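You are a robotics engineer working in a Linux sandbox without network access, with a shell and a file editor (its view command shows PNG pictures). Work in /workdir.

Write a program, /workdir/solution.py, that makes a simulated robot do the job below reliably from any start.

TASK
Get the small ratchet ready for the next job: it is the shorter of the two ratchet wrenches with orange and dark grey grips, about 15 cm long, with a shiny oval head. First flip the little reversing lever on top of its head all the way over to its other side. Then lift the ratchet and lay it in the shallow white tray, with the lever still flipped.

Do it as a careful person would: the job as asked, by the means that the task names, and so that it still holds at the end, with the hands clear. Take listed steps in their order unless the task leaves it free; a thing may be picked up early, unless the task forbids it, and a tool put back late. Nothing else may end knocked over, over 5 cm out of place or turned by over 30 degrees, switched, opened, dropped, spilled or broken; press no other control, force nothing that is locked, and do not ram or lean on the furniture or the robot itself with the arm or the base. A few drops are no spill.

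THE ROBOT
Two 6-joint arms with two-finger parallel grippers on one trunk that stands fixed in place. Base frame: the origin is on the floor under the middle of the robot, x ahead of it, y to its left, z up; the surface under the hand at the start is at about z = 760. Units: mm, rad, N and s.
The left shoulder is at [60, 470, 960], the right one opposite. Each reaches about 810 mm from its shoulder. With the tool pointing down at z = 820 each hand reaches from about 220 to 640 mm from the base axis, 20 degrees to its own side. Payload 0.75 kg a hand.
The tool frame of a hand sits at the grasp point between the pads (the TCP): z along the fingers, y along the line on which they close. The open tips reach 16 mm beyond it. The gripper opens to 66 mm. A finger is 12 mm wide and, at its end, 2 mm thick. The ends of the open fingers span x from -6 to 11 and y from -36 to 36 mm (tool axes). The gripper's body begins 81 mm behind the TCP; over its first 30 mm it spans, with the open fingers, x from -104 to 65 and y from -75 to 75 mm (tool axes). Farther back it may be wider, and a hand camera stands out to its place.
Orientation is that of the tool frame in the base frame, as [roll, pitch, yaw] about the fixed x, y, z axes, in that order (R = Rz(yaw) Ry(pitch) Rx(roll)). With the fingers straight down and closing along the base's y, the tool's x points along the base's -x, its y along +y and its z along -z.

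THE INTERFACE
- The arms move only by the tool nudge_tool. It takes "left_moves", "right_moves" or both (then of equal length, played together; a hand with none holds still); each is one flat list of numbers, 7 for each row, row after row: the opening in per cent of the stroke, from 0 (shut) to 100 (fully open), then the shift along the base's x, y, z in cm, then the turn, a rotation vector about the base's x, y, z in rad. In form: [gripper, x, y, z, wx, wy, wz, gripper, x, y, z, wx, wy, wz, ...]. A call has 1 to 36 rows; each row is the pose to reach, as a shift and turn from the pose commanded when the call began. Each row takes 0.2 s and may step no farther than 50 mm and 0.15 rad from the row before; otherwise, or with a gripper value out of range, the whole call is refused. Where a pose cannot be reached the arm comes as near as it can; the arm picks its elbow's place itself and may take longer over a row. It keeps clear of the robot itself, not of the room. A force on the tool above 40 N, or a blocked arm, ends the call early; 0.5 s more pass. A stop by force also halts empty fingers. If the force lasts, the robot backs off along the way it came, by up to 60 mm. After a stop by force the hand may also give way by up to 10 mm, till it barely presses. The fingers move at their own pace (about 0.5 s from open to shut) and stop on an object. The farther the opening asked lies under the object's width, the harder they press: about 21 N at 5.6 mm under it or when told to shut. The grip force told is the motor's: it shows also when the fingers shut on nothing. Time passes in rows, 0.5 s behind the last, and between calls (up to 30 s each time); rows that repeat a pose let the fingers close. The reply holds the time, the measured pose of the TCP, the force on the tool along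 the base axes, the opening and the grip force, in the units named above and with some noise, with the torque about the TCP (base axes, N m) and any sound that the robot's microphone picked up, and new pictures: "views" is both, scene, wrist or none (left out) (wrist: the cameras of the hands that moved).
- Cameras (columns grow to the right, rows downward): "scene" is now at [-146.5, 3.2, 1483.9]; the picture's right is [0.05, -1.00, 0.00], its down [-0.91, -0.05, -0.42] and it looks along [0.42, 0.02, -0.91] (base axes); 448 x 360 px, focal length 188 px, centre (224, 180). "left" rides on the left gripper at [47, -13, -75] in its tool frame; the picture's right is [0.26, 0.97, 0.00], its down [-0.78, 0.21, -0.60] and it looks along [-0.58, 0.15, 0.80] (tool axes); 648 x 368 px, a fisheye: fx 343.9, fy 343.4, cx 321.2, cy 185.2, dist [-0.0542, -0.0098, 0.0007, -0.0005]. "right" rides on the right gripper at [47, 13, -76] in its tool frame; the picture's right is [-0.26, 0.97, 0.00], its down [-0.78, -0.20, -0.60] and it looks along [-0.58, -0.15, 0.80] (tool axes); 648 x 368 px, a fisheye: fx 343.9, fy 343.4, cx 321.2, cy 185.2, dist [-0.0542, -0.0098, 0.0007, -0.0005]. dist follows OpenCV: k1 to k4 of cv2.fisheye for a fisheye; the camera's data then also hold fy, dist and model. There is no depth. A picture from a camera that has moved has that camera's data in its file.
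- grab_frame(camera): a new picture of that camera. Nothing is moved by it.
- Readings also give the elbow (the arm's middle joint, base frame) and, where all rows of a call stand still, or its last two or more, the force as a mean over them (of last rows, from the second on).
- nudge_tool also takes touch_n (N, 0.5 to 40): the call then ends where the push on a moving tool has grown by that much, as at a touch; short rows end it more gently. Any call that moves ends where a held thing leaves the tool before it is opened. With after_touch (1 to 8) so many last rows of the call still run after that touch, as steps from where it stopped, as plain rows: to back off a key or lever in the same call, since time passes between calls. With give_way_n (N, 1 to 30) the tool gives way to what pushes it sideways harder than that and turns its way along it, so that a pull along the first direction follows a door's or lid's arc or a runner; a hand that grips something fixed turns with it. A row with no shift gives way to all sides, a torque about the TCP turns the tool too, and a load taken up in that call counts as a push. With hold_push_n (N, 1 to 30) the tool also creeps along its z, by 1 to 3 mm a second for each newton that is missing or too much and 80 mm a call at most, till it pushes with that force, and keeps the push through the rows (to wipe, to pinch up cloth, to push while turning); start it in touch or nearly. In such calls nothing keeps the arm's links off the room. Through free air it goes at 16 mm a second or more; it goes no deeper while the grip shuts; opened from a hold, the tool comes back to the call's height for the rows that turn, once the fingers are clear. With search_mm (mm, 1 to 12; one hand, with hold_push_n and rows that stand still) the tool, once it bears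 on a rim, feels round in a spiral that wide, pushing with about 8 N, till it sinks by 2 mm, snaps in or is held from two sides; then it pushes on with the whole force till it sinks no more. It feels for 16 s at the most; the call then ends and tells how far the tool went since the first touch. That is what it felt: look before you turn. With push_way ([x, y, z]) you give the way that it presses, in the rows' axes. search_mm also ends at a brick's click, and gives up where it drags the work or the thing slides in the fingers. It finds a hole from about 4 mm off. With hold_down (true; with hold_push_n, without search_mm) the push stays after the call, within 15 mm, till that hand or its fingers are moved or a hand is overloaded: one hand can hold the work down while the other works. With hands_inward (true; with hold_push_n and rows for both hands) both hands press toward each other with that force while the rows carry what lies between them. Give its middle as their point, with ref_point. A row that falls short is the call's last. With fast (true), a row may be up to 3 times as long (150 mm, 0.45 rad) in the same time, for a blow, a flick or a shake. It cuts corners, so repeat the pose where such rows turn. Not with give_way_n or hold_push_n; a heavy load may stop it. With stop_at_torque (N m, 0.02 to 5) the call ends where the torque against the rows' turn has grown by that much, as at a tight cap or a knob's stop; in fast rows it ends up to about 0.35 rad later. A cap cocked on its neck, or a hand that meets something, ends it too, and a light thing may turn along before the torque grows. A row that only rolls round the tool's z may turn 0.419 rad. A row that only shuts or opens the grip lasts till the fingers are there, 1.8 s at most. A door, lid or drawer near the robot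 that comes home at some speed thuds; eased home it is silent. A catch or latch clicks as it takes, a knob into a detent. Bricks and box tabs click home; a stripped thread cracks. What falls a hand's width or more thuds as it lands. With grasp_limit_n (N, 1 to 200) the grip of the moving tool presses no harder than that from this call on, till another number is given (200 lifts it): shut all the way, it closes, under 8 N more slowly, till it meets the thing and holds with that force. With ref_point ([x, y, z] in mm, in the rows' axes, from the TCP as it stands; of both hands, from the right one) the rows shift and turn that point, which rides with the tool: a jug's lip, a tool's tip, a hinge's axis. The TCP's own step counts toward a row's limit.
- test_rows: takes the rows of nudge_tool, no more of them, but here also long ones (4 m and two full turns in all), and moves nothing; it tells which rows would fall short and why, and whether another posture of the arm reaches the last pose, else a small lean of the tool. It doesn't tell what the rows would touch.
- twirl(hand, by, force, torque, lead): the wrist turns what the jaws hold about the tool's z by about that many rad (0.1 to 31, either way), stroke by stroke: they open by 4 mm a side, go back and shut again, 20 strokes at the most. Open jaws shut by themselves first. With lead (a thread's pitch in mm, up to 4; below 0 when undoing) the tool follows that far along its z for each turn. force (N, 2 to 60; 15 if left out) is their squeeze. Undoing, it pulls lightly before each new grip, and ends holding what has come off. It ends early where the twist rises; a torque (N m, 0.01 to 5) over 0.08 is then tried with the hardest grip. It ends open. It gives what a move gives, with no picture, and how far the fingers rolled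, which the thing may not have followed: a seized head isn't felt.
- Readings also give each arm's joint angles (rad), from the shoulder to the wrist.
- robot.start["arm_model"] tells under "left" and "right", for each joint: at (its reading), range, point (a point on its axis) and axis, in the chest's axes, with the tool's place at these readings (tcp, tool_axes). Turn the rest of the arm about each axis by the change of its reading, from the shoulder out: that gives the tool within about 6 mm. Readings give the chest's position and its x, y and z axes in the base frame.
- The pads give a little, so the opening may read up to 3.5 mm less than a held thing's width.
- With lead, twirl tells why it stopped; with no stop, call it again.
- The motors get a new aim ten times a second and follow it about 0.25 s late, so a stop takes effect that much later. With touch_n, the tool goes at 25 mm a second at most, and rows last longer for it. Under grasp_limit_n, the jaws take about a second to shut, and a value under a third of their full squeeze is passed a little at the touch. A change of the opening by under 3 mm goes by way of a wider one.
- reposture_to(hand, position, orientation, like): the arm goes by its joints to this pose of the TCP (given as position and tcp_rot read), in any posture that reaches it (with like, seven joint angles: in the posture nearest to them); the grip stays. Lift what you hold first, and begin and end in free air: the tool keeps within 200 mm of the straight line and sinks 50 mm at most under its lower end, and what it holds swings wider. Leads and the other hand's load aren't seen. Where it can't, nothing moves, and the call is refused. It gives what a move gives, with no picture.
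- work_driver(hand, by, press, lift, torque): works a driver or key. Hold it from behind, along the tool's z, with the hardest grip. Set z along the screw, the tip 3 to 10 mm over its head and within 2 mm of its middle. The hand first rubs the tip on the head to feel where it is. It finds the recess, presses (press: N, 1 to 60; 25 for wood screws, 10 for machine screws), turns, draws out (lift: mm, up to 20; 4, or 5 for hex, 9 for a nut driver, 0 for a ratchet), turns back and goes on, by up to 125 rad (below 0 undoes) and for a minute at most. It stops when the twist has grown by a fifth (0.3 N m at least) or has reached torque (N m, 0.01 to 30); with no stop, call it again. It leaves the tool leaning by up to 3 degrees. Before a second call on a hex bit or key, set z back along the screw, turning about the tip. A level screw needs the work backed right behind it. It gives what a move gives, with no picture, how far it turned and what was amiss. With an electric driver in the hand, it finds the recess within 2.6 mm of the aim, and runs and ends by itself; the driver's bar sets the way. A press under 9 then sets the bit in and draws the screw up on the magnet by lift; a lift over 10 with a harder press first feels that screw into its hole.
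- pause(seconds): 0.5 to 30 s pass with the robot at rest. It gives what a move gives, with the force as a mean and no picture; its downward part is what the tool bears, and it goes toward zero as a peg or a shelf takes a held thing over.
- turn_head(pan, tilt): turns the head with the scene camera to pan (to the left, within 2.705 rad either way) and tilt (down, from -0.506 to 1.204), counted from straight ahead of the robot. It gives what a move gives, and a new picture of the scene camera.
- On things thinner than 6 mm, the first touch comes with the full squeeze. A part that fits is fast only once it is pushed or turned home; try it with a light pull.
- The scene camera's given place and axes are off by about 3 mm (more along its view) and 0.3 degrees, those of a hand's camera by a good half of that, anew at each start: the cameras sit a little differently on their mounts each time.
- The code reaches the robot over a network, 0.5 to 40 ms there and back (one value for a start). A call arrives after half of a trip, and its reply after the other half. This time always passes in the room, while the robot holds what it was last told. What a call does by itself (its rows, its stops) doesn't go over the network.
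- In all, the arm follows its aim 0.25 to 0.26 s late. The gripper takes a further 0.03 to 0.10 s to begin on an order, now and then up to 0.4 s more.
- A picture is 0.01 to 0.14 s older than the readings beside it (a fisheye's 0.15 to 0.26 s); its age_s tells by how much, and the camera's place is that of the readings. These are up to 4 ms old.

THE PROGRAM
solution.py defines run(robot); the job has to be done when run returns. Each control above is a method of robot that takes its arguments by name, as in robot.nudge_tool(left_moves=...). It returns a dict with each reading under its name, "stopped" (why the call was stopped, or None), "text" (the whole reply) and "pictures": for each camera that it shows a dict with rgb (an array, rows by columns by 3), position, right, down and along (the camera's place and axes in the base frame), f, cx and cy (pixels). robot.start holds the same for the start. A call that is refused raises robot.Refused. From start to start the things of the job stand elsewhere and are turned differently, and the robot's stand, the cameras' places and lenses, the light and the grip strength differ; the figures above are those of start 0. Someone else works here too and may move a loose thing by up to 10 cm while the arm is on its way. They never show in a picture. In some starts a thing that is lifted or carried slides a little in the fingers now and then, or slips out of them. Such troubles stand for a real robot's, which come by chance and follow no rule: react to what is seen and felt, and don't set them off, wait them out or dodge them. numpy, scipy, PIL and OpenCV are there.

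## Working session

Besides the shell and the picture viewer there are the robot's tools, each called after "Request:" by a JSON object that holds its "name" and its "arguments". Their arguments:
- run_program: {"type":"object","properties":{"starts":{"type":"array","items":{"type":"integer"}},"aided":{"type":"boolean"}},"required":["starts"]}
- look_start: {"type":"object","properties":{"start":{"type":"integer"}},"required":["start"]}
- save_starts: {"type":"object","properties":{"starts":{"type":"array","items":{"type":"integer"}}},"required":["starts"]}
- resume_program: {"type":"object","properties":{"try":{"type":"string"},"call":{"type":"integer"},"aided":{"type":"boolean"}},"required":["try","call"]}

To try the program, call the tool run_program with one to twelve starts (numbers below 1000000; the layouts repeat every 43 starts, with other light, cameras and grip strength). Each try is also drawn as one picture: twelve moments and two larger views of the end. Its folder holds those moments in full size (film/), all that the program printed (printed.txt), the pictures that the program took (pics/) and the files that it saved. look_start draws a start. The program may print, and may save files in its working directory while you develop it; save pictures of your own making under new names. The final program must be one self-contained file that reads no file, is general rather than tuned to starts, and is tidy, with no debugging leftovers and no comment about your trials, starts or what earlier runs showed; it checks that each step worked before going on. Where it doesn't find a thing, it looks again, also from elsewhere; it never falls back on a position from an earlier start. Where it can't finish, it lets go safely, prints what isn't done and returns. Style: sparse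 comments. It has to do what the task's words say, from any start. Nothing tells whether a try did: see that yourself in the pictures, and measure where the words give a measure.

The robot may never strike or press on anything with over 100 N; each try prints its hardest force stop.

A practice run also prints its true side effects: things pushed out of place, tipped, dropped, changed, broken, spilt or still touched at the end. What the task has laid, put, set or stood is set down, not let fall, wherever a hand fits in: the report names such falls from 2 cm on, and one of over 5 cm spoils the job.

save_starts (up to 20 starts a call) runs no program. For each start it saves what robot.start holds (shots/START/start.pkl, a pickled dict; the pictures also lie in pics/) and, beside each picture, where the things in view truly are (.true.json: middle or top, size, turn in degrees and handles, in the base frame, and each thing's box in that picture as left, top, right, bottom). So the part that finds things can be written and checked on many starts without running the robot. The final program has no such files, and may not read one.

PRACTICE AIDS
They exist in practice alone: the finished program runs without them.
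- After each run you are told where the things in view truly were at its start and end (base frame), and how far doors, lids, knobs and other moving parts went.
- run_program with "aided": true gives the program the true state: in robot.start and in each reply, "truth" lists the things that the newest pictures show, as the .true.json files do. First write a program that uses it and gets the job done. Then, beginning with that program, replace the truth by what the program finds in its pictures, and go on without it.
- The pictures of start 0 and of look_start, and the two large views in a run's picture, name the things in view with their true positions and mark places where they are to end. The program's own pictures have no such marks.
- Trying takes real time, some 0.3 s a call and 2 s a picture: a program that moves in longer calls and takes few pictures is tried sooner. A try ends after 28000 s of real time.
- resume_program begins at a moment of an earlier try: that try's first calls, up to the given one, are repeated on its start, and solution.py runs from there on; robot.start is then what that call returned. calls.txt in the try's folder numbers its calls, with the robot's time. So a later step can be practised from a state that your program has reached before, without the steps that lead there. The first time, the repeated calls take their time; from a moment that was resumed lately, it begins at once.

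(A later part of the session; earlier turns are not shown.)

View /workdir/tmp/m.png

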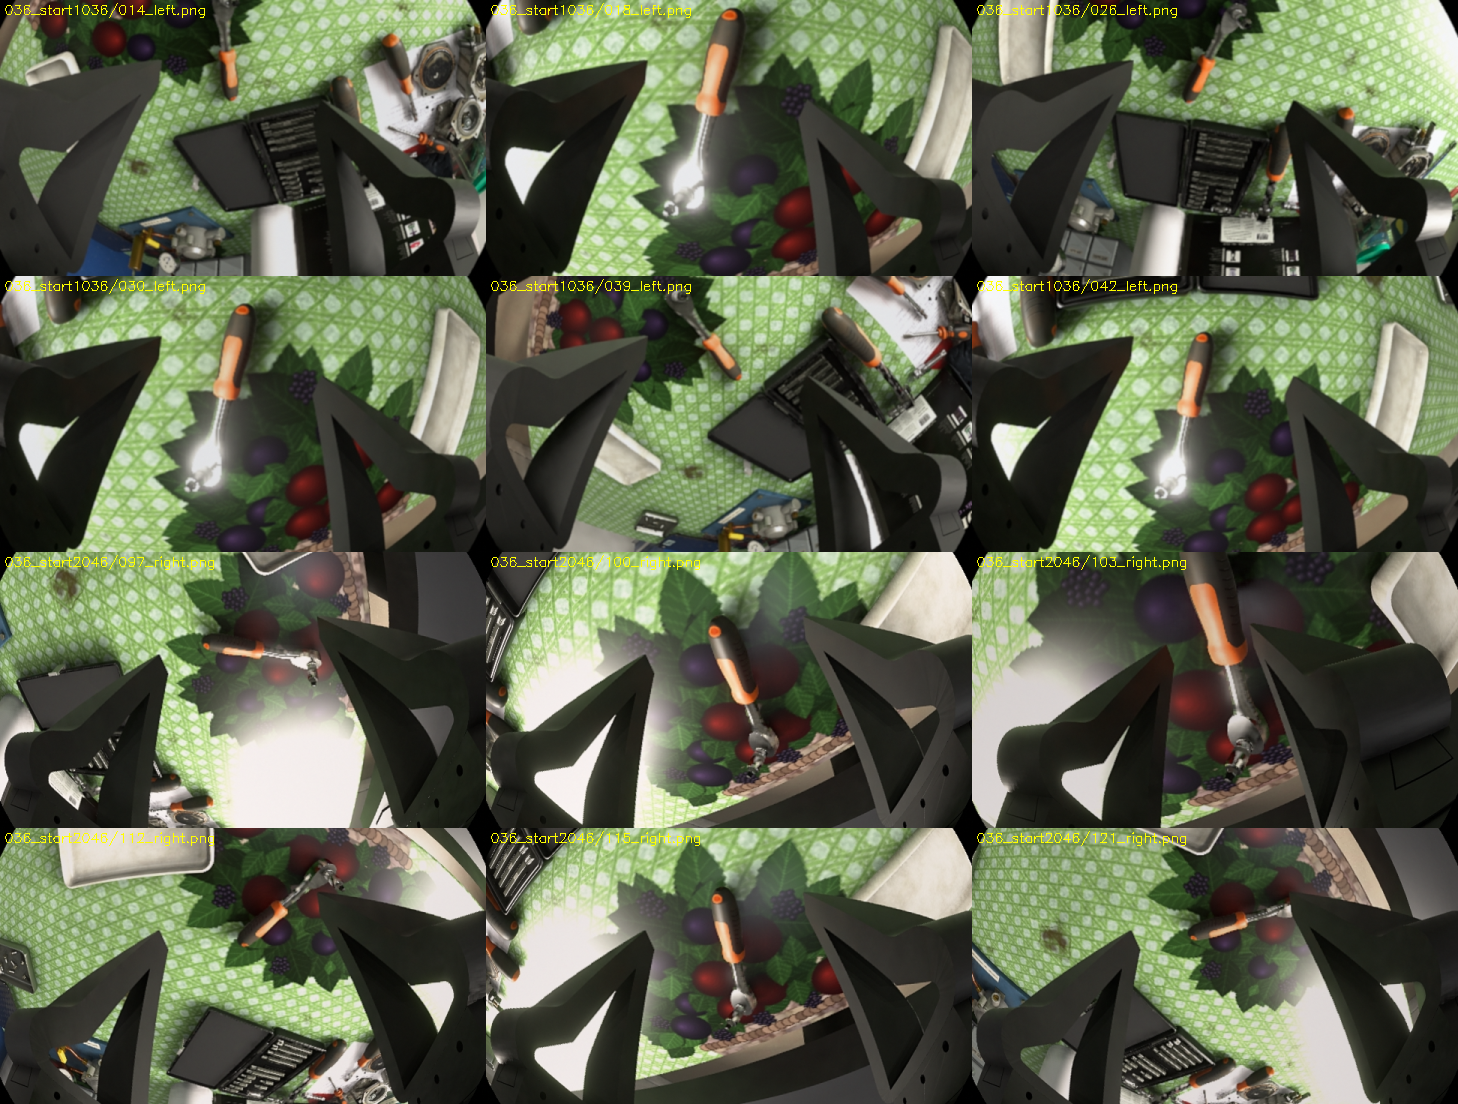

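```bash
cd /workdir/dev; ls; wc -l head.py kinc.py cam.py vis.py arm.py job.py; cat vis.py
```

```text
arm.py
arm0.py
arm_old.py
build.sh
cam.py
data.py
dev.py
final.py
head.py
job.py
job_old.py
kinc.py
lib.py
lint.py
mont.py
old
plate.py
spy.py
sum.sh
t10.py
t11.py
t12.py
t13.py
t14.py
t15.py
t16.py
t17.py
t18.py
t19.py
t20.py
t21.py
t22.py
t23.py
t24.py
t25.py
t26.py
t27.py
t28.py
t29.py
t3.py
t30.py
t31.py
t32.py
t33.py
t4.py
t5.py
t6.py
t7.py
t8.py
t9.py
v1.py
v2.py
v3.py
v4.py
v5.py
vis.py
vis_old.py
x1.py
x2.py
x3.py
x4.py
   70 head.py
   58 kinc.py
   49 cam.py
  407 vis.py
  246 arm.py
  408 job.py
 1238 total


# ---------------------------------------------------------------- fitting tools

def sample(img, uv):
    return ndi.map_coordinates(img, [uv[..., 1], uv[..., 0]], order=1, mode='nearest')


def log_grey(cam):
    return np.log(cam.rgb.astype('f4').mean(2) + 15)


def soft(d):
    return 0.5 - 0.5 * np.tanh(d)


def tame(r, scale):
    return r / (1 + (r / scale) ** 2) ** 0.25


def fit_pose(residual, pose, about, spread, prior=None, rounds=12):
    """Damped Gauss-Newton on a pose; spread says how far it may lie from the prior, in the prior's axes."""
    prior = prior or pose
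    about, steps = np.array(about, float), np.array([0.15, 0.15, 0.15, 0.015, 0.008, 0.008])

    def moved(pose, d):
        R = pose[1] @ rv(d[3:])
        return pose[0] + pose[1] @ (about + d[:3]) - R @ about, R

    def cost(pose):
        p, R = join(inverse(prior), pose)
        return np.r_[residual(pose), np.r_[p + R @ about - about, logr(R)] / spread]

    r, damp = cost(pose), 1e-3
    for _ in range(rounds):
        J = np.array([cost(moved(pose, e)) - cost(moved(pose, -e)) for e in np.diag(steps)]).T / 2
        H = J.T @ J
        for _ in range(6):
            d = -np.linalg.solve(H + damp * np.diag(np.diag(H) + 1e-9), J.T @ r)
            trial = moved(pose, d * steps)
            r1 = cost(trial)
            if r1 @ r1 < r @ r:
                pose, r, damp = trial, r1, damp / 4
                break
            damp *= 8
        else:
            break
        if np.abs(d).max() < 0.15:
            break
    return pose


# ---------------------------------------------------------------- the hand's own fingers

# Tool frame, with y counted outward from the finger's inner face.
TIP = np.array([8.5, 0, 16])
FINGER_EDGES = np.array([[[8.5, 0.1, 16], [-1.5, 0.1, 16]],
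                         [[-1.5, 0.1, 16], [-14.3, 3.6, -20]],
                         [[8.5, 1.3, 16], [10.8, 9.4, 1.3]]])
FINGER_HULLS = ([[10, -1, 17], [10, 3, 17], [-3, -1, 17], [-32, -1, -55], [17, -1, -30], [17, 30, -30], [-32, 35, -55]],
                [[22, -1, -26], [22, 32, -26], [26, -1, -50], [26, 36, -50], [-20, -1, -60], [-20, 40, -60]])


def shadow(cam, hulls):
    """The pixels that these convex bodies cover."""
    mask = np.zeros(cam.rgb.shape[:2], 'u1')
    for P in hulls:
        uv = cam.project((P[:, None] + P[None]).reshape(-1, 3) / 2)
        cv2.fillConvexPoly(mask, cv2.convexHull(np.round(uv).astype('i4')), 1)
    return mask > 0


def finger_mask(cam, width):
    return shadow(cam, [(np.array(hull) + [0, width / 2, 0]) * [1, side, 1] for hull in FINGER_HULLS for side in (-1, 1)])


def finger_score(cam, width, shifts, blur):
    """How well the fingers' outline fits the picture, for each shift of the camera on its mount."""
    gy, gx = np.gradient(np.sqrt(cv2.GaussianBlur(cam.rgb.astype('f4').mean(2), (0, 0), blur) + 5))
    t = np.linspace(0.15, 0.85, 10)[:, None]
    scores = []
    for side in (-1, 1):
        for k, (a, b) in enumerate(FINGER_EDGES):
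            if k < 2 and width / 2 - side * cam.p[1] < 6:
                continue
            P = (a + t * (b - a) + [0, width / 2, 0]) * [1, side, 1]
            uv = cam.project(P)
            n = np.gradient(uv, axis=0)[:, ::-1] * [1, -1]
            n /= np.linalg.norm(n, axis=1)[:, None]
            n *= np.sign(((uv - cam.project([3, side * (width / 2 + 3), 5])) * n).sum())
            U = uv + np.tensordot(shifts, np.array([cam.project(P - e) - uv for e in np.eye(3)]), 1)
            slope = (sample(gx, U) * n[:, 0] + sample(gy, U) * n[:, 1]) * blur
            scores.append(np.log1p(np.maximum(slope, 0) / 0.15).mean(1))
    return np.mean(scores, 0)


def mount_shift(views):
    """Where the camera truly sits on its mount, from views (camera in the tool frame, opening) of the fingers."""
    best = np.zeros(3)
    for reach, step, blur in ((6, 0.5, 1.5), (1, 0.125, 0.8)):
        s = np.arange(-reach, reach + 0.01, step)
        shifts = best + grid(s, s, s * 1.5) @ views[0][0].R.T
        score = np.mean([finger_score(cam, width, shifts, blur) for cam, width in views], 0)
        best = shifts[np.argmax(score - 0.001 * (shifts ** 2).sum(1))]
    return best


# ---------------------------------------------------------------- the ratchet

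# Ratchet frame: origin in the middle of the head, x toward the tail, z toward the socket; the lever is on -z.
SHANK = np.array([45., 0, 0])
MIDDLE = np.array([59.3, 0, 0])
ORANGE = np.array([82., 0, 0])
PIVOT = np.array([14.2, 0, -5.65])
SPINE = np.linspace([-12.7, 0, 0], [131.3, 0, 0], 7)
ENDS = np.array([SPINE[0], SPINE[-1], [0, 0, 38]])
GRIP = np.linspace([61, 0, 0], [130, 0, 0], 24)
LEVER_ANGLES = np.arange(-30, 31, 2.5)
AXIS_HEIGHT = 11.


def orangeness(rgb):
    r, g, b = np.moveaxis(rgb.astype('f4'), -1, 0)
    # Glare clips the red channel; the other two tell how much of it is lost.
    red = np.where(r > 243, np.maximum(r - g, np.minimum(1.6 * (g - b), 3 * (r - g))), r - g)
    return np.minimum(np.minimum(red, 1.8 * (g - b)) / (np.minimum(r, 190) + 35), 0.5)


def grip_radius(x):
    return np.interp(x, [63, 68, 78, 92, 106, 118, 126, 131.3], [9.1, 9.7, 9.5, 10.3, 10.8, 10, 7.3, 5.2])


def grip_paint(x, y, z):
    """Signed distance along the grip's surface to its orange collar, stripes and tail dots."""
    wide = 10 * np.arctan2(np.abs(y), np.abs(z)) - np.interp(x, [70, 105], [6.3, 6.6])
    paint = np.where(x < 85, -corner(-wide, 72 - x, 5.8), corner(wide, x - 106.4, 5.2))
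    return np.minimum(paint, np.hypot(x - 124.9, y) - 4.2)


def grip_distance(origin, rays, pose):
    """For each ray, about how far it passes outside the orange."""
    o, d = (origin - pose[0]) @ pose[1], rays @ pose[1]
    side = np.maximum(np.hypot(d[:, 1], d[:, 2]), 0.1)
    t = (-(d[:, 1:] @ o[1:]) / side ** 2)[:, None] + np.linspace(-11.5, 11.5, 14) / side[:, None]
    x, y, z = (o[i] + t * d[:, i, None] for i in range(3))
    rho = np.hypot(y, z)
    solid = np.minimum(np.maximum(corner(rho - grip_radius(x), 60.8 - x, 3.8), x - 131.3), np.maximum(rho - 5.5, x - 63))
    low, n = solid.min(1), np.arange(len(solid))
    i = np.maximum((solid <= np.maximum(low, 0)[:, None]).argmax(1), 1)
    w = np.clip(solid[n, i] / np.minimum(solid[n, i] - solid[n, i - 1], -1e-6), 0, 1)
    x, y, z, rho = (v[n, i] * (1 - w) + v[n, i - 1] * w for v in (x, y, z, rho))
    shank = np.where(x < 63, np.maximum(60.8 - x, 0) - (rho - 5.5), -9)
    return np.maximum(np.maximum(low, grip_paint(x, y, z)), shank)


def fit_grip(cam, pose, spread, margins=(14, 6), rounds=10):
    """Fits the grip to the orange in the picture; gives the pose and the overlap of the two (0 to 1)."""
    prior, size, orange = pose, cam.rgb.shape[1::-1], orangeness(cam.rgb)
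    for margin in margins:
        box = cam.project(points(pose, grid([50, 80, 105, 135], [-11 - margin, 11 + margin], [-11, 11])))
        lo, hi = (np.clip(v, 0, size).astype(int) for v in (box.min(0) - 8, box.max(0) + 8))
        if (hi - lo).min() < 4:
            return pose, 0.
        stride = max(1, int(np.sqrt(np.prod(hi - lo) / (1200 if margin > 8 else 3500))))
        uv = grid(np.arange(lo[0], hi[0], stride), np.arange(lo[1], hi[1], stride))
        uv = uv[~cam.hidden[uv[:, 1], uv[:, 0]]]
        rays = cam.ray(uv)
        near = grip_distance(cam.p, rays, pose) < margin
        if near.sum() < 30:
            return pose, 0.
        rays, seen = rays[near], orange[uv[near, 1], uv[near, 0]]
        seen = np.clip((seen / max(np.percentile(seen, 95), 0.33) - 0.25) / 0.45, 0, 1)
        pixel = np.linalg.norm(points(pose, ORANGE) - cam.p) / cam.f[0]
        blur = 2. if margin > 8 else pixel * stride ** 0.5
        pose = fit_pose(lambda at: tame(soft(grip_distance(cam.p, rays, at) / blur) - seen, 0.4),
                        pose, ORANGE, spread, prior, rounds)
    off = grip_distance(cam.p, rays, pose)
    agree = ((off < 0) & (seen > 0.5)).sum()
    differ = (((off < 0) != (seen > 0.5)) & (np.abs(off) > 0.3 + pixel / 2)).sum()
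    return pose, agree / max(agree + differ, 40)


def orange_spots(cam, least, area):
    """The middles of the orange patches whose area on the table (mm2) could be that of the grip."""
    labels, _ = ndi.label(orangeness(cam.rgb) > least, np.ones((3, 3)))
    spots = []
    for k, box in enumerate(ndi.find_objects(labels), 1):
        uv = np.argwhere(labels[box] == k)[:, ::-1] + [box[1].start, box[0].start]
        middle = cam.on_plane(uv.mean(0), TABLE + AXIS_HEIGHT + 6)
        if area[0] < len(uv) * (np.linalg.norm(middle - cam.p) / cam.f[0]) ** 2 < area[1] and len(uv) > 2:
            spots.append(middle)
    return spots


def roll_of(pose):
    return np.arctan2(pose[1][2, 1], pose[1][2, 2])


def on_side(pose):
    return abs(roll_of(pose)) > 1.3


def guess_poses(cam, spot):
    """The likeliest poses, each with another heading, of a lying ratchet whose orange shows at the spot."""
    mm, view = 1.5, unit(cam.p - spot)
    s = np.arange(-50, 51) * mm
    orange = sample(orangeness(cam.rgb), cam.project(spot + grid(s, s, [0]))).reshape(len(s), -1)
    orange = np.clip((orange / max(np.percentile(orange[35:66, 35:66], 95), 0.33) - 0.25) / 0.45, 0, 1).astype('f4')
    x, a = grid(np.arange(61, 130.), np.arange(60) * np.pi / 30).T
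    normal = np.column_stack([0 * x, np.sin(a), np.cos(a)])
    P = normal * grip_radius(x)[:, None] + x[:, None] * [1, 0, 0]
    normal, P = (v[grip_paint(*P.T) < -0.4] for v in (normal, P))
    options = []
    for yaw, roll in grid(np.arange(48) * np.pi / 24, np.arange(7) * np.pi / 7):
        R = rv(UP * yaw) @ rv([roll, 0, 0])
        p = spot - R @ ORANGE + view * (TABLE + AXIS_HEIGHT - spot[2]) / view[2]
        rays = points((p, R), P[normal @ (view @ R) > 0.1]) - cam.p
        flat = (cam.p - spot)[:2] + rays[:, :2] * (spot[2] - cam.p[2]) / rays[:, 2:]
        drawn = np.zeros((77, 77), 'f4')
        drawn[tuple(np.clip(np.round(flat / mm).astype(int) + 38, 0, 76).T)] = 1
        gain = cv2.matchTemplate(orange, drawn, cv2.TM_CCORR) - 0.45 * drawn.sum()
        i, j = np.unravel_index(gain.argmax(), gain.shape)
        options.append((gain[i, j], (p + [(i - 12) * mm, (j - 12) * mm, 0], R)))
    best = []
    for _, pose in sorted(options, key=lambda o: -o[0]):
        if len(best) < 3 and all(pose[1][:, 0] @ other[1][:, 0] < 0.8 for other in best):
            best.append(pose)
    return best


def socket_contrast(cam, pose):
    """How sharply the picture varies where this pose has the socket."""
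    uv = cam.project(points(pose, grid(np.arange(-9, 10), [0], np.arange(13, 34))))
    return np.abs(np.diff(sample(log_grey(cam), uv).reshape(19, -1), axis=0)).mean()


def propped(cam, pose, pitch):
    """A pose that looks much the same from the camera, but has one end raised as by the tray's rim."""
    grip, R = points(pose, ORANGE), rv(np.cross(pose[1][:, 0], UP) * pitch) @ pose[1]
    return grip + 12 * unit(cam.p - grip) - R @ ORANGE, R


def ratchet_fits(cam, near, reach):
    """Yields (overlap, pose) for fits of a lying ratchet to the orange spots near this place, the likeliest first."""
    spots = [s for s in orange_spots(cam, 0.27, (80, 1600)) if np.linalg.norm((s - near)[:2]) < reach]
    for spot in sorted(spots, key=lambda s: np.linalg.norm(s - near))[:3]:
        tries = [fit_grip(cam, pose, [12, 12, 12, 1, 0.1, 0.2], (14,), 5) for pose in guess_poses(cam, spot)]
        guesses = [pose for pose, _ in sorted(tries, key=lambda t: -t[1])[:2]]
        for guess in guesses + [propped(cam, guesses[0], pitch) for pitch in (0.22, -0.22)]:
            pose, overlap = fit_grip(cam, guess, [12, 12, 12, 1, 0.05, 0.1])
            height = points(pose, ORANGE)[2] - TABLE - AXIS_HEIGHT
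            lying = abs(height - 3) < 18 + 0.1 * (cam.p[2] - TABLE) and abs(pose[1][2, 0]) < 0.4
            dbg('  spot', spot, 'overlap %.2f height %.0f pitch %.2f seen %.2f' % (overlap, height, pose[1][2, 0], cam.shows(points(pose, GRIP)).mean()))
            if lying and cam.shows(points(pose, GRIP)).mean() > 0.75:
                yield overlap, pose


def find_ratchet(cam, near, reach):
    """The small ratchet on the table, in a hand camera's picture, or None. Other orange tools fit worse."""
    best, found = 0.88, None
    for overlap, pose in ratchet_fits(cam, near, reach):
        if overlap > best:
            best, found = overlap, pose
        if best > 0.94:
            break
    if not found:
        return None
    p, R = found
    # The grip looks alike from both faces. The socket rests pointing up or to a side.
    return max([(p, R), (p, R * [1, -1, -1])], key=lambda f: f[1][2, 2] if abs(R[2, 2]) > 0.5 else socket_contrast(cam, f))


# ---------------------------------------------------------------- the plate on the head and its lever

def plate_marks(x, y, blur=0.5):
    """Darkness of the ring round the release button, the two screw holes and the lever's hub."""
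    return (soft((np.abs(np.hypot(x, y) - 5.73) - 0.67) / blur) + soft((np.hypot(x - 9.24, np.abs(y) - 6.79) - 1.29) / blur)
            + soft((np.hypot(x - PIVOT[0], y) - 2.98) / blur))


def plate_used(x, y):
    """The part of the plate that neither button nor lever hides from a camera beyond the head."""
    ring, hub = np.hypot(x, y), np.hypot(x - PIVOT[0], y)
    return (((ring > np.where(x < -1, 4.5, 5.7)) & (ring < 8.2)) | (np.hypot(x - 9.24, np.abs(y) - 6.79) < 2.5)
            | ((hub > 2.2) & (hub < 4.7) & (x < 13.5)))


def search_plate(cam, pose, reach):
    """The best place, distance and turn for the plate's marks near the given pose."""
    mm = 0.4
    s = np.arange(-reach - 20, reach + 20, mm)
    P = points(pose, np.stack([*np.meshgrid(s + 4, s), np.full((len(s), len(s)), PIVOT[2])], -1))
    flat = sample(log_grey(cam), cam.project(P))
    flat = (flat - cv2.GaussianBlur(flat, (0, 0), 3 / mm)).astype('f4')
    u, v = np.meshgrid(np.arange(-40, 41) * mm, np.arange(-30, 31) * mm)
    best, sizes = (-1,), 4 if reach > 12 else 2
    for size in 1.05 ** np.arange(-sizes, sizes + 1):
        for turn in np.arange(1 - sizes, sizes) * 0.08:
            x, y = (u * np.cos(turn) + v * np.sin(turn)) / size + 4, (v * np.cos(turn) - u * np.sin(turn)) / size
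            used, marks = plate_used(x, y).astype('f4'), plate_marks(x, y, 0.6)
            marks = ((marks[used > 0].mean() - marks) * used).astype('f4')
            fit, mean, square = (cv2.matchTemplate(a, b, cv2.TM_CCORR)
                                 for a, b in ((flat, marks), (flat, used), (flat ** 2, used)))
            match = fit / np.linalg.norm(marks) / np.sqrt(np.maximum(square - mean ** 2 / used.sum(), 0) + 1)
            j, i = np.unravel_index(match.argmax(), match.shape)
            best = max(best, (match[j, i], size, turn, j, i))
    _, size, turn, j, i = best
    R = pose[1] @ rv([0, 0, turn])
    return cam.p + (P[j + 30, i + 40] - cam.p) / size - R @ [4, 0, PIVOT[2]], R


def find_plate(cam, pose, reach):
    """The ratchet's pose from the marks on its plate, and their correlation with the picture."""
    xy = grid(np.arange(-8.5, 15, 0.35), np.arange(-9.5, 9.51, 0.35))
    x, y = xy[plate_used(*xy.T)].T
    P = np.column_stack([x, y, np.full(len(x), PIVOT[2])])
    shade = np.linalg.qr(np.column_stack([x ** 0, x, y, x * x, x * y, y * y]))[0]
    marks, grey = plate_marks(x, y), log_grey(cam)
    marks -= shade @ (shade.T @ marks)

    def seen(at):
        v = sample(grey, cam.project(points(at, P)))
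        v -= shade @ (shade.T @ v)
        return -v * (np.linalg.norm(marks) / (np.linalg.norm(v) + 1e-6))

    pose = fit_pose(lambda at: tame(seen(at) - marks, 0.3), search_plate(cam, pose, reach), [9, 0, PIVOT[2]],
                    [20, 20, 20, 0.1, 0.1, 0.1])
    return pose, seen(pose) @ marks / (marks @ marks)


def lever_votes(cam, pose):
    """For each of the lever's angles (toward the ratchet's +y), how well the picture's edges run along such a blade."""
    colours = [np.log(c.astype('f4') + 15) for c in np.moveaxis(cam.rgb, -1, 0)]
    along, across, votes = np.arange(1, 8.5, 0.4), np.arange(-2, 2.01, 0.25), []
    for angle in np.radians(LEVER_ANGLES):
        uv = cam.project(points(pose, PIVOT + grid(along, across, [-2.5]) @ rv([0, 0, angle]).T))
        strip = np.stack([sample(c, uv) for c in colours], -1).reshape(len(along), len(across), 3)
        a, b = (np.linalg.norm(g, axis=-1) for g in np.gradient(strip, 0.4, 0.25, axis=(0, 1)))
        votes.append(((b - a) / (np.hypot(a, b) + 0.1)).mean())
    return np.array(votes)


# ---------------------------------------------------------------- the tray

def rim_distance(tray, P):
    """How far these points lie outside the tray's rim, seen from above."""
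    return corner(*(np.abs(points(inverse(tray), P)[..., :2]) - [95, 55]).T, 10)


def paleness(cam):
    """How much each pixel looks like the white tray."""
    rgb = cv2.GaussianBlur(cam.rgb.astype('f4'), (0, 0), 0.7 if cam.k is None else 2.5)
    r, g, b = np.moveaxis(rgb, -1, 0)
    tint = np.maximum(np.abs((2 * g - r - b) / (r + g + b + 1) - 0.01), (r - b) / (r + g + b + 1) - 0.07)
    return soft((tint - 0.085) / 0.025) * soft((62 - rgb.mean(2)) / 12)


def tray_distance(origin, rays, pose):
    o, d = (origin - pose[0]) @ pose[1], rays @ pose[1]
    far = []
    for z, half in ((0, (95, 55)), (-11, (92, 52)), (-21, (89, 49))):
        xy = o[:2] + d[:, :2] * ((z - o[2]) / np.minimum(d[:, 2], -0.05))[:, None]
        far.append(corner(*(np.abs(xy) - half).T, 10))
    return np.min(far, 0)


def find_tray(cam, near, reach):
    """The pose of the tray's rim (x along its length) in a picture in the base frame, or None."""
    mm, pale, known = 3., paleness(cam), ~cam.hidden
    s = np.arange(-reach - 135, reach + 136, mm)
    P = np.stack([*np.meshgrid(near[0] + s, near[1] + s), np.full((len(s), len(s)), RIM)], -1)
    uv = cam.project(P).astype('f4')
    weight = cv2.remap(known.astype('f4'), uv, None, cv2.INTER_LINEAR)
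    flat = (2 * cv2.remap(pale, uv, None, cv2.INTER_LINEAR) - 1) * weight
    u, v = np.meshgrid(*[np.arange(-45, 46) * mm] * 2)
    best = (-9,)
    for yaw in np.arange(0, np.pi, np.pi / 45):
        c, n = np.cos(yaw), np.sin(yaw)
        d = corner(np.abs(c * u + n * v) - 95, np.abs(c * v - n * u) - 55, 10)
        bands = [(b / b.sum()).astype('f4') for b in (d < -2, (d > 4) & (d < 22))]
        inner, outer = (cv2.matchTemplate(flat, b, cv2.TM_CCORR) / (cv2.matchTemplate(weight, b, cv2.TM_CCORR) + 0.05)
                        for b in bands)
        j, i = np.unravel_index((inner - outer).argmax(), inner.shape)
        best = max(best, (inner[j, i] - outer[j, i], yaw, j, i))
    match, yaw, j, i = best
    dbg('tray match %.2f' % match)
    if match < 1.1:
        return None
    pose = prior = P[j + 45, i + 45], rv([0, 0, yaw])
    uv = grid(*(np.arange(0, n, 1 if cam.k is None else 4) for n in pale.shape[::-1]))
    uv = uv[known[uv[:, 1], uv[:, 0]]]
    rays, seen = cam.ray(uv), pale[uv[:, 1], uv[:, 0]]
    spread = [20, 20, 0.2, 0.001, 0.001, 0.2] if cam.k is None else [10, 10, 4, 0.015, 0.015, 0.1]
    for margin, blur in ((25, 5), (12, 2.5)):
        band = np.abs(tray_distance(cam.p, rays, pose)) < margin
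        pose = fit_pose(lambda at: tame(soft(tray_distance(cam.p, rays[band], at) / blur) - seen[band], 0.3),
                        pose, np.zeros(3), spread, prior)
    return pose


def table_edge(cam):
    """How far ahead of the robot the green cloth begins."""
    x, y = np.arange(100, 500, 3.), np.arange(-400, 401, 10.)
    uv = cam.project(grid(x, y, [TABLE]))
    r, g, b = (sample(c.astype('f4'), uv).reshape(len(x), -1) for c in np.moveaxis(cam.rgb, -1, 0))
    green = ndi.uniform_filter((2 * g - r - b) / (r + g + b + 60), (3, 5)) > 0.09
    return np.median(x[green.argmax(0)][green.any(0)]) if green.any() else x[-1]
```

```bash
cd /workdir/dev; cat job.py
```

```text
# ---------------------------------------------------------------- flipping the lever

class Flip:
    """One hand holds the ratchet in the air; a finger of the other pushes the lever over as its gripper closes."""
    OPENING = 36.
    GAP = 9.
    LEVER_ARM = 5.5
    AXES = frame([np.tan(0.33), 0, 1], np.array([-1., 0, 0]))

    def __init__(self, holder, flipper):
        self.holder, self.flipper = holder, flipper
        self.ratchet, self.votes, self.swivel = None, 0, np.eye(3)

    @staticmethod
    def finger(side, opening):
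        """The corner of the fingertip that pushes a lever standing on this side, in the tool frame."""
        return TIP - [0, side * opening / 2, 0]

    @classmethod
    def stance(cls, ratchet, height, side=0):
        """The tool pose with that corner this high over the plate; from afar it stays back, to keep the plate in view."""
        x = cls.LEVER_ARM - 1.15 * np.clip(height - 14, 0, 52)
        return join(ratchet, (PIVOT + [x, side * cls.GAP, -height] - cls.AXES @ cls.finger(side, cls.OPENING), cls.AXES))

    def stages(self, place):
        """Poses of the ratchet at this place in which the free hand gets at the lever, the easiest first."""
        options, way = [], np.sign(self.flipper.kin.shoulder[1])
        for azimuth, slope, spin in grid([-0.35, 0, 0.35], np.arange(0, 1.1, 0.22), np.arange(24) * np.pi / 12):
            normal = np.array([np.sin(azimuth) * np.cos(slope), way * np.cos(azimuth) * np.cos(slope), np.sin(slope)])
            R = frame(-normal, UP) @ rv([0, 0, spin])
            ratchet = place - R @ SHANK, R
            poses = [(self.holder, join(ratchet, inverse(self.holder.held)))]
            poses += [(self.flipper, self.stance(ratchet, height)) for height in (0, 130)]
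            ease = min(min(arm.kin.ease(pose), (points(pose, GRIPPER)[:, 2].min() - RIM - 20) / 50) for arm, pose in poses)
            sweep = abs(np.cross(UP, self.flipper.kin.wrist(poses[1][1])) @ normal) / 500
            options.append((min(ease, sweep), ratchet))
        dbg('stage ease %.2f' % max(o[0] for o in options))
        return [ratchet for ease, ratchet in sorted(options, key=lambda o: -o[0]) if ease > 0.1]

    def glimpse(self, reach):
        """Updates the ratchet's pose and the votes on the lever's angle, if a new picture shows the plate."""
        cam = self.flipper.look()
        found, match = find_plate(cam, self.ratchet, reach)
        if match < 0.85 and reach < 40:
            found, match = max((found, match), find_plate(cam, self.ratchet, 40), key=lambda f: f[1])
        plate('plate %.2f angle %.0f' % (match, LEVER_ANGLES[lever_votes(cam, found).argmax()]), self.flipper, found)
        old, new = (points(pose, PIVOT) - cam.p for pose in (self.ratchet, found))
        close = np.linalg.norm(new - old) < 8
        if match > 0.75 and (reach > 12 or not close):
            self.ratchet = found
        elif match > 0.55 and close:
            depth = np.interp(match, [0.75, 0.9], [np.linalg.norm(old), np.linalg.norm(new)])
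            R = rv(0.4 * logr(found[1] @ self.ratchet[1].T)) @ self.ratchet[1]
            self.ratchet = cam.p + depth * unit(new) - R @ PIVOT, R
        else:
            return False
        self.votes = self.votes + lever_votes(cam, found)
        return True

    def see(self, reach):
        if not self.glimpse(reach):
            raise Trouble('the lever is not in sight')

    def angle(self):
        """The lever's angle in degrees, from all pictures since it was last touched; its stops are at 25 either way."""
        return LEVER_ANGLES[np.argmax(self.votes)]

    def site(self):
        """The ratchet's pose, swivelled about the spot where the finger meets the lever."""
        spot = PIVOT + [self.LEVER_ARM, 0, 0]
        return join(self.ratchet, (spot - self.swivel @ spot, self.swivel))

    def fingertip(self, side):
        """Where the pushing corner is: along the ratchet from the pivot, out to this side, and over the plate."""
        tip = points(self.flipper.pose, self.finger(side, self.flipper.opening))
        return (points(inverse(self.site()), tip) - PIVOT) * [1, side, -1]

    def creep(self, side, out, height):
        goal = points(self.site(), PIVOT + [self.LEVER_ARM, side * out, -height])
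        self.flipper.creep(self.finger(side, self.flipper.opening), goal)

    def approach(self, stage):
        """Brings the two hands together and tells on which side the lever stands."""
        holder, flipper = self.holder, self.flipper
        holder.rise(TABLE + 130)
        holder.travel(join(stage, inverse(holder.held)))
        holder.go(join(stage, inverse(holder.held)), within=6)
        holder.check_grasp()
        self.ratchet = join(holder.pose, holder.held)
        flipper.opening = self.OPENING
        flipper.travel(self.stance(self.ratchet, 140))
        p, R = self.stance(self.ratchet, 70)
        flipper.go((p + 8 * R[:, 0], R), within=7, step=10)
        if not self.glimpse(60):
            flipper.go((p + 35 * R[:, 0], R), within=7, step=10)
            self.see(60)
        for height in (42, 23):
            flipper.go(self.stance(self.ratchet, height), within=height / 10, step=10)
            self.see(15)
        return 1 if self.angle() > 0 else -1

    def line_up(self, side, height):
        """Sets the fingertip beside the lever's blade, this high over the plate."""
        self.flipper.go(self.stance(self.site(), 13, side), step=10)
        self.see(10)
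        for over in (6, height, height, height, height):
            self.creep(side, self.GAP, over)
            self.see(6)
            miss = np.abs(self.fingertip(side) - [self.LEVER_ARM, self.GAP, height])
            if (miss < [1.5, 2, 0.9]).all():
                return
            if self.fingertip(side)[2] > over + 3.5:
                break
        if (miss > [2.5, 3, 1.6]).any():
            raise Trouble('the fingertip does not come to the lever')

    def push(self, side, height):
        """Pushes the lever away from this side, and tells whether it is at its far stop."""
        self.line_up(side, height)
        gap, was_over = self.fingertip(side)[1], side * self.angle() < -19
        sounds = self.flipper.body.sounds = []
        for beyond in (2, 4.5):
            clicked = 'click' in sounds
            self.flipper.grip(self.OPENING - 2 * (gap + beyond))
        self.see(6)
        # The arms give way, so the push goes on in small steps till one has followed the lever's click.
        for _ in range(5):
            along, out, _ = self.fingertip(side)
            if clicked or was_over or along > 9 or not -2.5 < out < 4:
                break
            clicked = 'click' in sounds
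            self.creep(side, out - 2.5, height)
            self.see(6)
        _, out, over = self.fingertip(side)
        self.flipper.grip(self.OPENING)
        self.flipper.go(self.stance(self.site(), 26, side), within=5, step=10)
        self.votes = 0
        self.see(15)
        dbg('pushed', sounds, was_over, 'out %.1f over %.1f angle %.0f' % (out, over, self.angle()))
        return side * self.angle() < 0 and ('click' in sounds or (was_over and out < 2 and over < 2))

    def finish(self, side):
        if side * hand_roll(self.holder.held) < -1:
            # The idle finger would come down on the holder's fingers.
            self.swivel = rv(UP * side * -0.3)
        if not any(self.push(side, height) for height in (-0.7, -1.6, 0.3, -0.7)):
            raise Trouble('the lever has not gone over')
        self.flipper.go(self.stance(self.ratchet, 140), 1, step=25)
        self.flipper.park()


# ---------------------------------------------------------------- the job

class Job:
    def __init__(self, robot):
        self.robot, self.body = robot, Body(robot)
        self.tray = self.edge = self.first_side = self.put = None
        self.flipped = self.laid = False
        self.tried_stages, self.setbacks = [], 0

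    def survey(self):
        """Finds the tray and the table's edge with the head's camera, and gives its picture."""
        for pan in np.roll([0, 0.3, -0.3], -self.setbacks):
            cam = Cam(self.robot.turn_head(pan=float(pan), tilt=1.1)['pictures']['scene'])
            cam.hidden = shadow(cam, [body for arm in self.body.arms for body in arm.outline()])
            keep('scene', None, cam)
            tray = find_tray(cam, np.array([430, 0]), 420)
            if tray:
                self.tray, self.edge = tray, table_edge(cam)
                tray_truth(self.tray)
                return cam
        raise Trouble('the tray is not in sight')

    def placer(self):
        return self.body.nearest(self.tray[0])

    def overlook(self, arm, place):
        """Looks down at a place from high above and gives the ratchet's pose there, or None."""
        turn = rv(UP * (0, 0.5, -0.5)[self.setbacks % 3])
        arm.opening = STROKE
        arm.rise(TABLE + 110)
        arm.travel(arm.aim(place, turn @ frame(-UP, level(arm.kin.shoulder - place)), np.array([-60, 0, 195])))
        return find_ratchet(arm.look(), place, 150)

    def likely_places(self, scene):
        """Where the ratchet was put, the clear and the faint orange spots, and after a setback the table's whole front."""
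        spots = [s for least in (0.28, 0.2) for s in sorted(orange_spots(scene, least, (70, 2000)), key=lambda s: s[0])]
        places = [points(self.put, ORANGE)] if self.put else []
        places += [s for s in spots if -10 < s[0] - self.edge < 300 + 50 * min(self.setbacks, 2)]
        if self.setbacks:
            places += list(grid(self.edge + np.array([60, 150, 240]), [0, 130, -130, 260, -260], [TABLE + AXIS_HEIGHT]))
        dbg('places', self.edge, *places[:6])
        return [p for p in places if self.body.nearest(p).distance(p) < 720 and abs(p[1]) < 450]

    def find(self, scene):
        """Gives an arm that has the ratchet in view, and the ratchet's pose."""
        tried = []
        for place in self.likely_places(scene):
            if all(np.linalg.norm(place - t) > 35 for t in tried):
                tried.append(place)
                arm = self.placer() if self.placer().distance(place) < 590 else self.body.nearest(place)
                self.body.other(arm).park()
                ratchet = self.overlook(arm, place)
                if ratchet:
                    return arm, ratchet
        raise Trouble('the ratchet is not in sight')

    def close_in(self, arm, ratchet):
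        """Comes down to the ratchet look by look, each setback by another way; gives its pose and the hand's for the grasp."""
        aside, lean = np.array([-20, 0, 12]) * (self.setbacks % 3), (0.42, 0.42, 0.1)[self.setbacks % 3]
        for _ in range(4):
            wrist = arm.kin.ik(arm.grasp_pose(ratchet, lean))[5]
            arm.travel(arm.grasp_pose(ratchet, lean, aside + [-65, 0, 60], wrist))
            expected, ratchet = ratchet, find_ratchet(arm.look(), points(ratchet, ORANGE), 130)
            if not ratchet:
                raise Trouble('the ratchet is not where it was seen')
            truth('mid', arm, ratchet)
            if np.abs(points(ratchet, ENDS) - points(expected, ENDS)).max() < 30:
                break
        else:
            raise Trouble('the views of the ratchet disagree')
        by_wall = abs(rim_distance(self.tray, points(ratchet, SHANK))) < 28
        arm.opening, wrist = 20. if by_wall else 26. if on_side(ratchet) else 34., arm.q[5]
        arm.go(arm.grasp_pose(ratchet, lean, aside / 2 + [-20, 0, 30], wrist))
        ratchet, overlap = fit_grip(arm.look(), ratchet, [5, 5, 4, 0.05, 0.02, 0.03])
        truth('near %.2f' % overlap, arm, ratchet)
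        if overlap < 0.84:
            raise Trouble('the ratchet is not where it was seen')
        return ratchet, arm.grasp_pose(ratchet, lean, wrist=wrist)

    def pick(self, arm, ratchet):
        """Takes the ratchet by its shank, with the grip on the camera's side, and lifts it."""
        ratchet, (p, R) = self.close_in(arm, ratchet)
        self.flipped, self.laid, self.put, self.tried_stages = False, False, None, []
        above = p + 14 * UP
        for _ in range(3):
            arm.go((above, R))
            arm.touch_down(p[2])
            miss = (p - arm.pose[0]) * [1, 1, 0]
            dbg('miss', miss @ R)
            if (np.abs(miss @ R[:, :2]) < [4.5, max(arm.opening / 2 - 10, 3)]).all():
                break
            above = above + miss / 2
        if on_side(ratchet):
            arm.grip(15)
            arm.touch_down(p[2])
        arm.grip(0)
        dbg('width', arm.width)
        if not 7 < arm.width < 14:
            raise Trouble('the fingers missed the shank')
        arm.held = between_pads(join(inverse(arm.pose), ratchet))
        arm.rise(TABLE + 75)
        arm.check_grasp()

    def tray_pose(self, arm, heading=None):
        """The tool pose for laying the ratchet down in the tray, in the way round that is easier for the arm.

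        The hand leans so that the ratchet settles where its weight doesn't push the lever back.
        """
        roll = hand_roll(arm.held)
        way = np.sign(roll - 0.17 * (self.first_side or 0))
        lean = way * np.clip(0.96 - way * roll, 0, 0.42)
        tails = [end * level(self.tray[1][:, 0]) for end in (1, -1)]
        if heading is not None:
            tails = [max(tails, key=heading.dot)]
        middle = self.tray[0] - UP * (RIM - TABLE - 3 - AXIS_HEIGHT)
        aside = way * np.interp(abs(roll + lean), [1, 1.6], [4, 18])
        poses = [arm.carrying(MIDDLE, middle + aside * np.cross(UP, tail), tail, lean) for tail in tails]
        return max(poses, key=lambda pose: min(arm.kin.spare(pose), 30) - 30 * max(abs(arm.kin.ik(pose)[5]) - 1.8, 0))

    def table_pose(self, giver, taker):
        """Where to put the ratchet down, clear of tray and edge, so that the taker reaches it."""
        options = []
        for x, y, yaw in grid(self.edge + np.arange(40, 230, 18), np.arange(-126, 127, 18), np.arange(12) * np.pi / 6):
            place, tail = np.array([x, y, TABLE + AXIS_HEIGHT]), np.array([np.cos(yaw), np.sin(yaw), 0])
            if giver.distance(place) > 650 or taker.distance(place) > 630:
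                continue
            spine = place + (SPINE - SHANK)[:, :1] * tail
            ahead = spine[:, 0] - self.edge
            room = min(rim_distance(self.tray, spine).min() - 10, ahead.min(), 290 - ahead.max())
            pose = giver.carrying(SHANK, place, tail)
            if room > 20 and giver.kin.ease(pose) > 0.16:
                wrist = abs(taker.kin.ik((place, frame(-UP, tail)))[5])
                cost = (max(60 - room, 0) + 0.7 * max(taker.distance(place) - 560, 0) + max(40 - giver.kin.spare(pose), 0)
                        + 40 * max(wrist - 2.3, 0) + 2 * abs(giver.kin.ik(pose)[5] - giver.q[5]))
                options.append((cost, pose))
        if not options:
            raise Trouble('there is no free place for the ratchet on the table')
        dbg('relay cost %.0f' % min(options, key=lambda o: o[0])[0])
        return min(options, key=lambda o: o[0])[1]

    def set_on_table(self, giver, taker):
        p, R = self.table_pose(giver, taker)
        giver.rise(TABLE + 75)
        giver.travel((p + 65 * UP, R))
        giver.go((p + 40 * UP, R), within=5)
        self.put = giver.put_down(p[2], 32)
        giver.park()

    def relay(self, giver):
        """Passes the ratchet by way of the table to the hand nearest the tray, which may be the same one."""
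        taker = self.placer()
        self.set_on_table(giver, taker)
        ratchet = self.overlook(taker, points(self.put, ORANGE))
        if not ratchet:
            raise Trouble('the ratchet is not where it was put')
        self.pick(taker, ratchet)

    def stage(self, holder):
        """A pose for flipping that has not been tried with this grasp, or None."""
        along, _, out = points(holder.held, SHANK)
        if abs(along) > 10 or out > 13 or abs(hand_roll(holder.held)) > 1.6 or len(self.tried_stages) > 1:
            return None
        place = np.array([np.clip(self.edge + 120, 340, 400), 0, TABLE + 150])
        for pose in Flip(holder, self.body.other(holder)).stages(place):
            if all(np.linalg.norm(logr(pose[1] @ R.T)) > 0.45 for R in self.tried_stages):
                return pose

    def flip(self, holder, stage):
        self.tried_stages.append(stage[1])
        flip = Flip(holder, self.body.other(holder))
        side = flip.approach(stage)
        self.first_side = self.first_side or side
        flip.finish(self.first_side)
        self.flipped = True

    def serves(self, arm):
        return arm is self.placer() or arm.kin.spare(self.tray_pose(arm)) > arm.reserve - 10

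    def lay(self, arm):
        """Hovers high enough for the head to see the tray once more, then lays the ratchet down in it."""
        p, R = self.tray_pose(arm)
        arm.travel(arm.aim(p + 150 * UP, R, np.zeros(3)))
        self.survey()
        if not self.serves(arm):
            raise Trouble('the tray is now out of reach')
        p, R = self.tray_pose(arm, R[:, 0])
        arm.travel(arm.aim(p + 70 * UP, R, np.zeros(3)))
        arm.check_grasp()
        p, R = arm.aim(*self.tray_pose(arm, R[:, 0]), np.zeros(3))
        arm.go((p + 40 * UP, R), 3)
        self.put, self.laid = arm.put_down(p[2], 24), True

    def in_tray(self, cam, ratchet):
        """Whether both ends of the ratchet lie within the tray, best judged in the one picture that shows both."""
        tray, grip = find_tray(cam, self.tray[0], 30), points(ratchet, ORANGE)
        ends = points(ratchet, ENDS[:2]) + (grip - cam.p) * (RIM - 8 - grip[2]) / (grip[2] - cam.p[2])
        if not tray or abs(tray[1][:, 0] @ self.tray[1][:, 0]) < 0.985:
            tray = self.tray
            if np.abs(ends - points(self.put, ENDS[:2])).max() < 35:
                ends = points(self.put, ENDS[:2])
        dbg('in tray', tray is self.tray, points(inverse(tray), ends).ravel(), 'roll %.0f' % np.degrees(roll_of(ratchet)))
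        return (np.abs(points(inverse(tray), ends)[:, :2]) < [95, 48]).all()

    def withdraw(self):
        """Parks both hands, the empty ones first."""
        for arm in sorted(self.body.arms, key=lambda arm: (bool(arm.held), -arm.opening)):
            if not arm.held and arm.pose[0][2] < TABLE + 200:
                arm.grip(max(arm.opening, 24))
                arm.back_out(70)
            arm.park()

    def work(self):
        """Goes on from the state that things are in, and tells whether the job is seen to be done."""
        self.withdraw()
        for arm in self.body.arms:
            if not arm.shift.any() and not arm.held:
                arm.calibrate()
        scene = self.survey()
        if not self.body.holder():
            arm, ratchet = self.find(scene)
            if self.laid and self.in_tray(arm.view, ratchet):
                return True
            self.pick(arm, ratchet)
        for _ in range(3):
            holder = self.body.holder()
            if self.serves(holder):
                stage = not self.flipped and self.stage(holder)
                if stage:
                    self.flip(holder, stage)
                if self.flipped:
                    self.lay(holder)
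                    return False
            self.relay(holder)
        raise Trouble('no grasp serves for both lever and tray')

    def attempt(self, step, *arguments):
        try:
            return step(*arguments)
        except (Trouble, self.robot.Refused) as trouble:
            print('Trouble:', trouble)
            self.setbacks += 1

    def do(self):
        done = any(self.attempt(self.work) for _ in range(12))
        holder = self.body.holder()
        if holder:
            self.attempt(self.set_on_table, holder, holder)
        self.attempt(self.withdraw)
        if not done:
            print('Not done:', 'making sure that the ratchet lies in the tray' if self.laid else
                  'laying the ratchet in the tray' if self.flipped else 'flipping the lever, laying the ratchet in the tray')


def run(robot):
    Job(robot).do()
```

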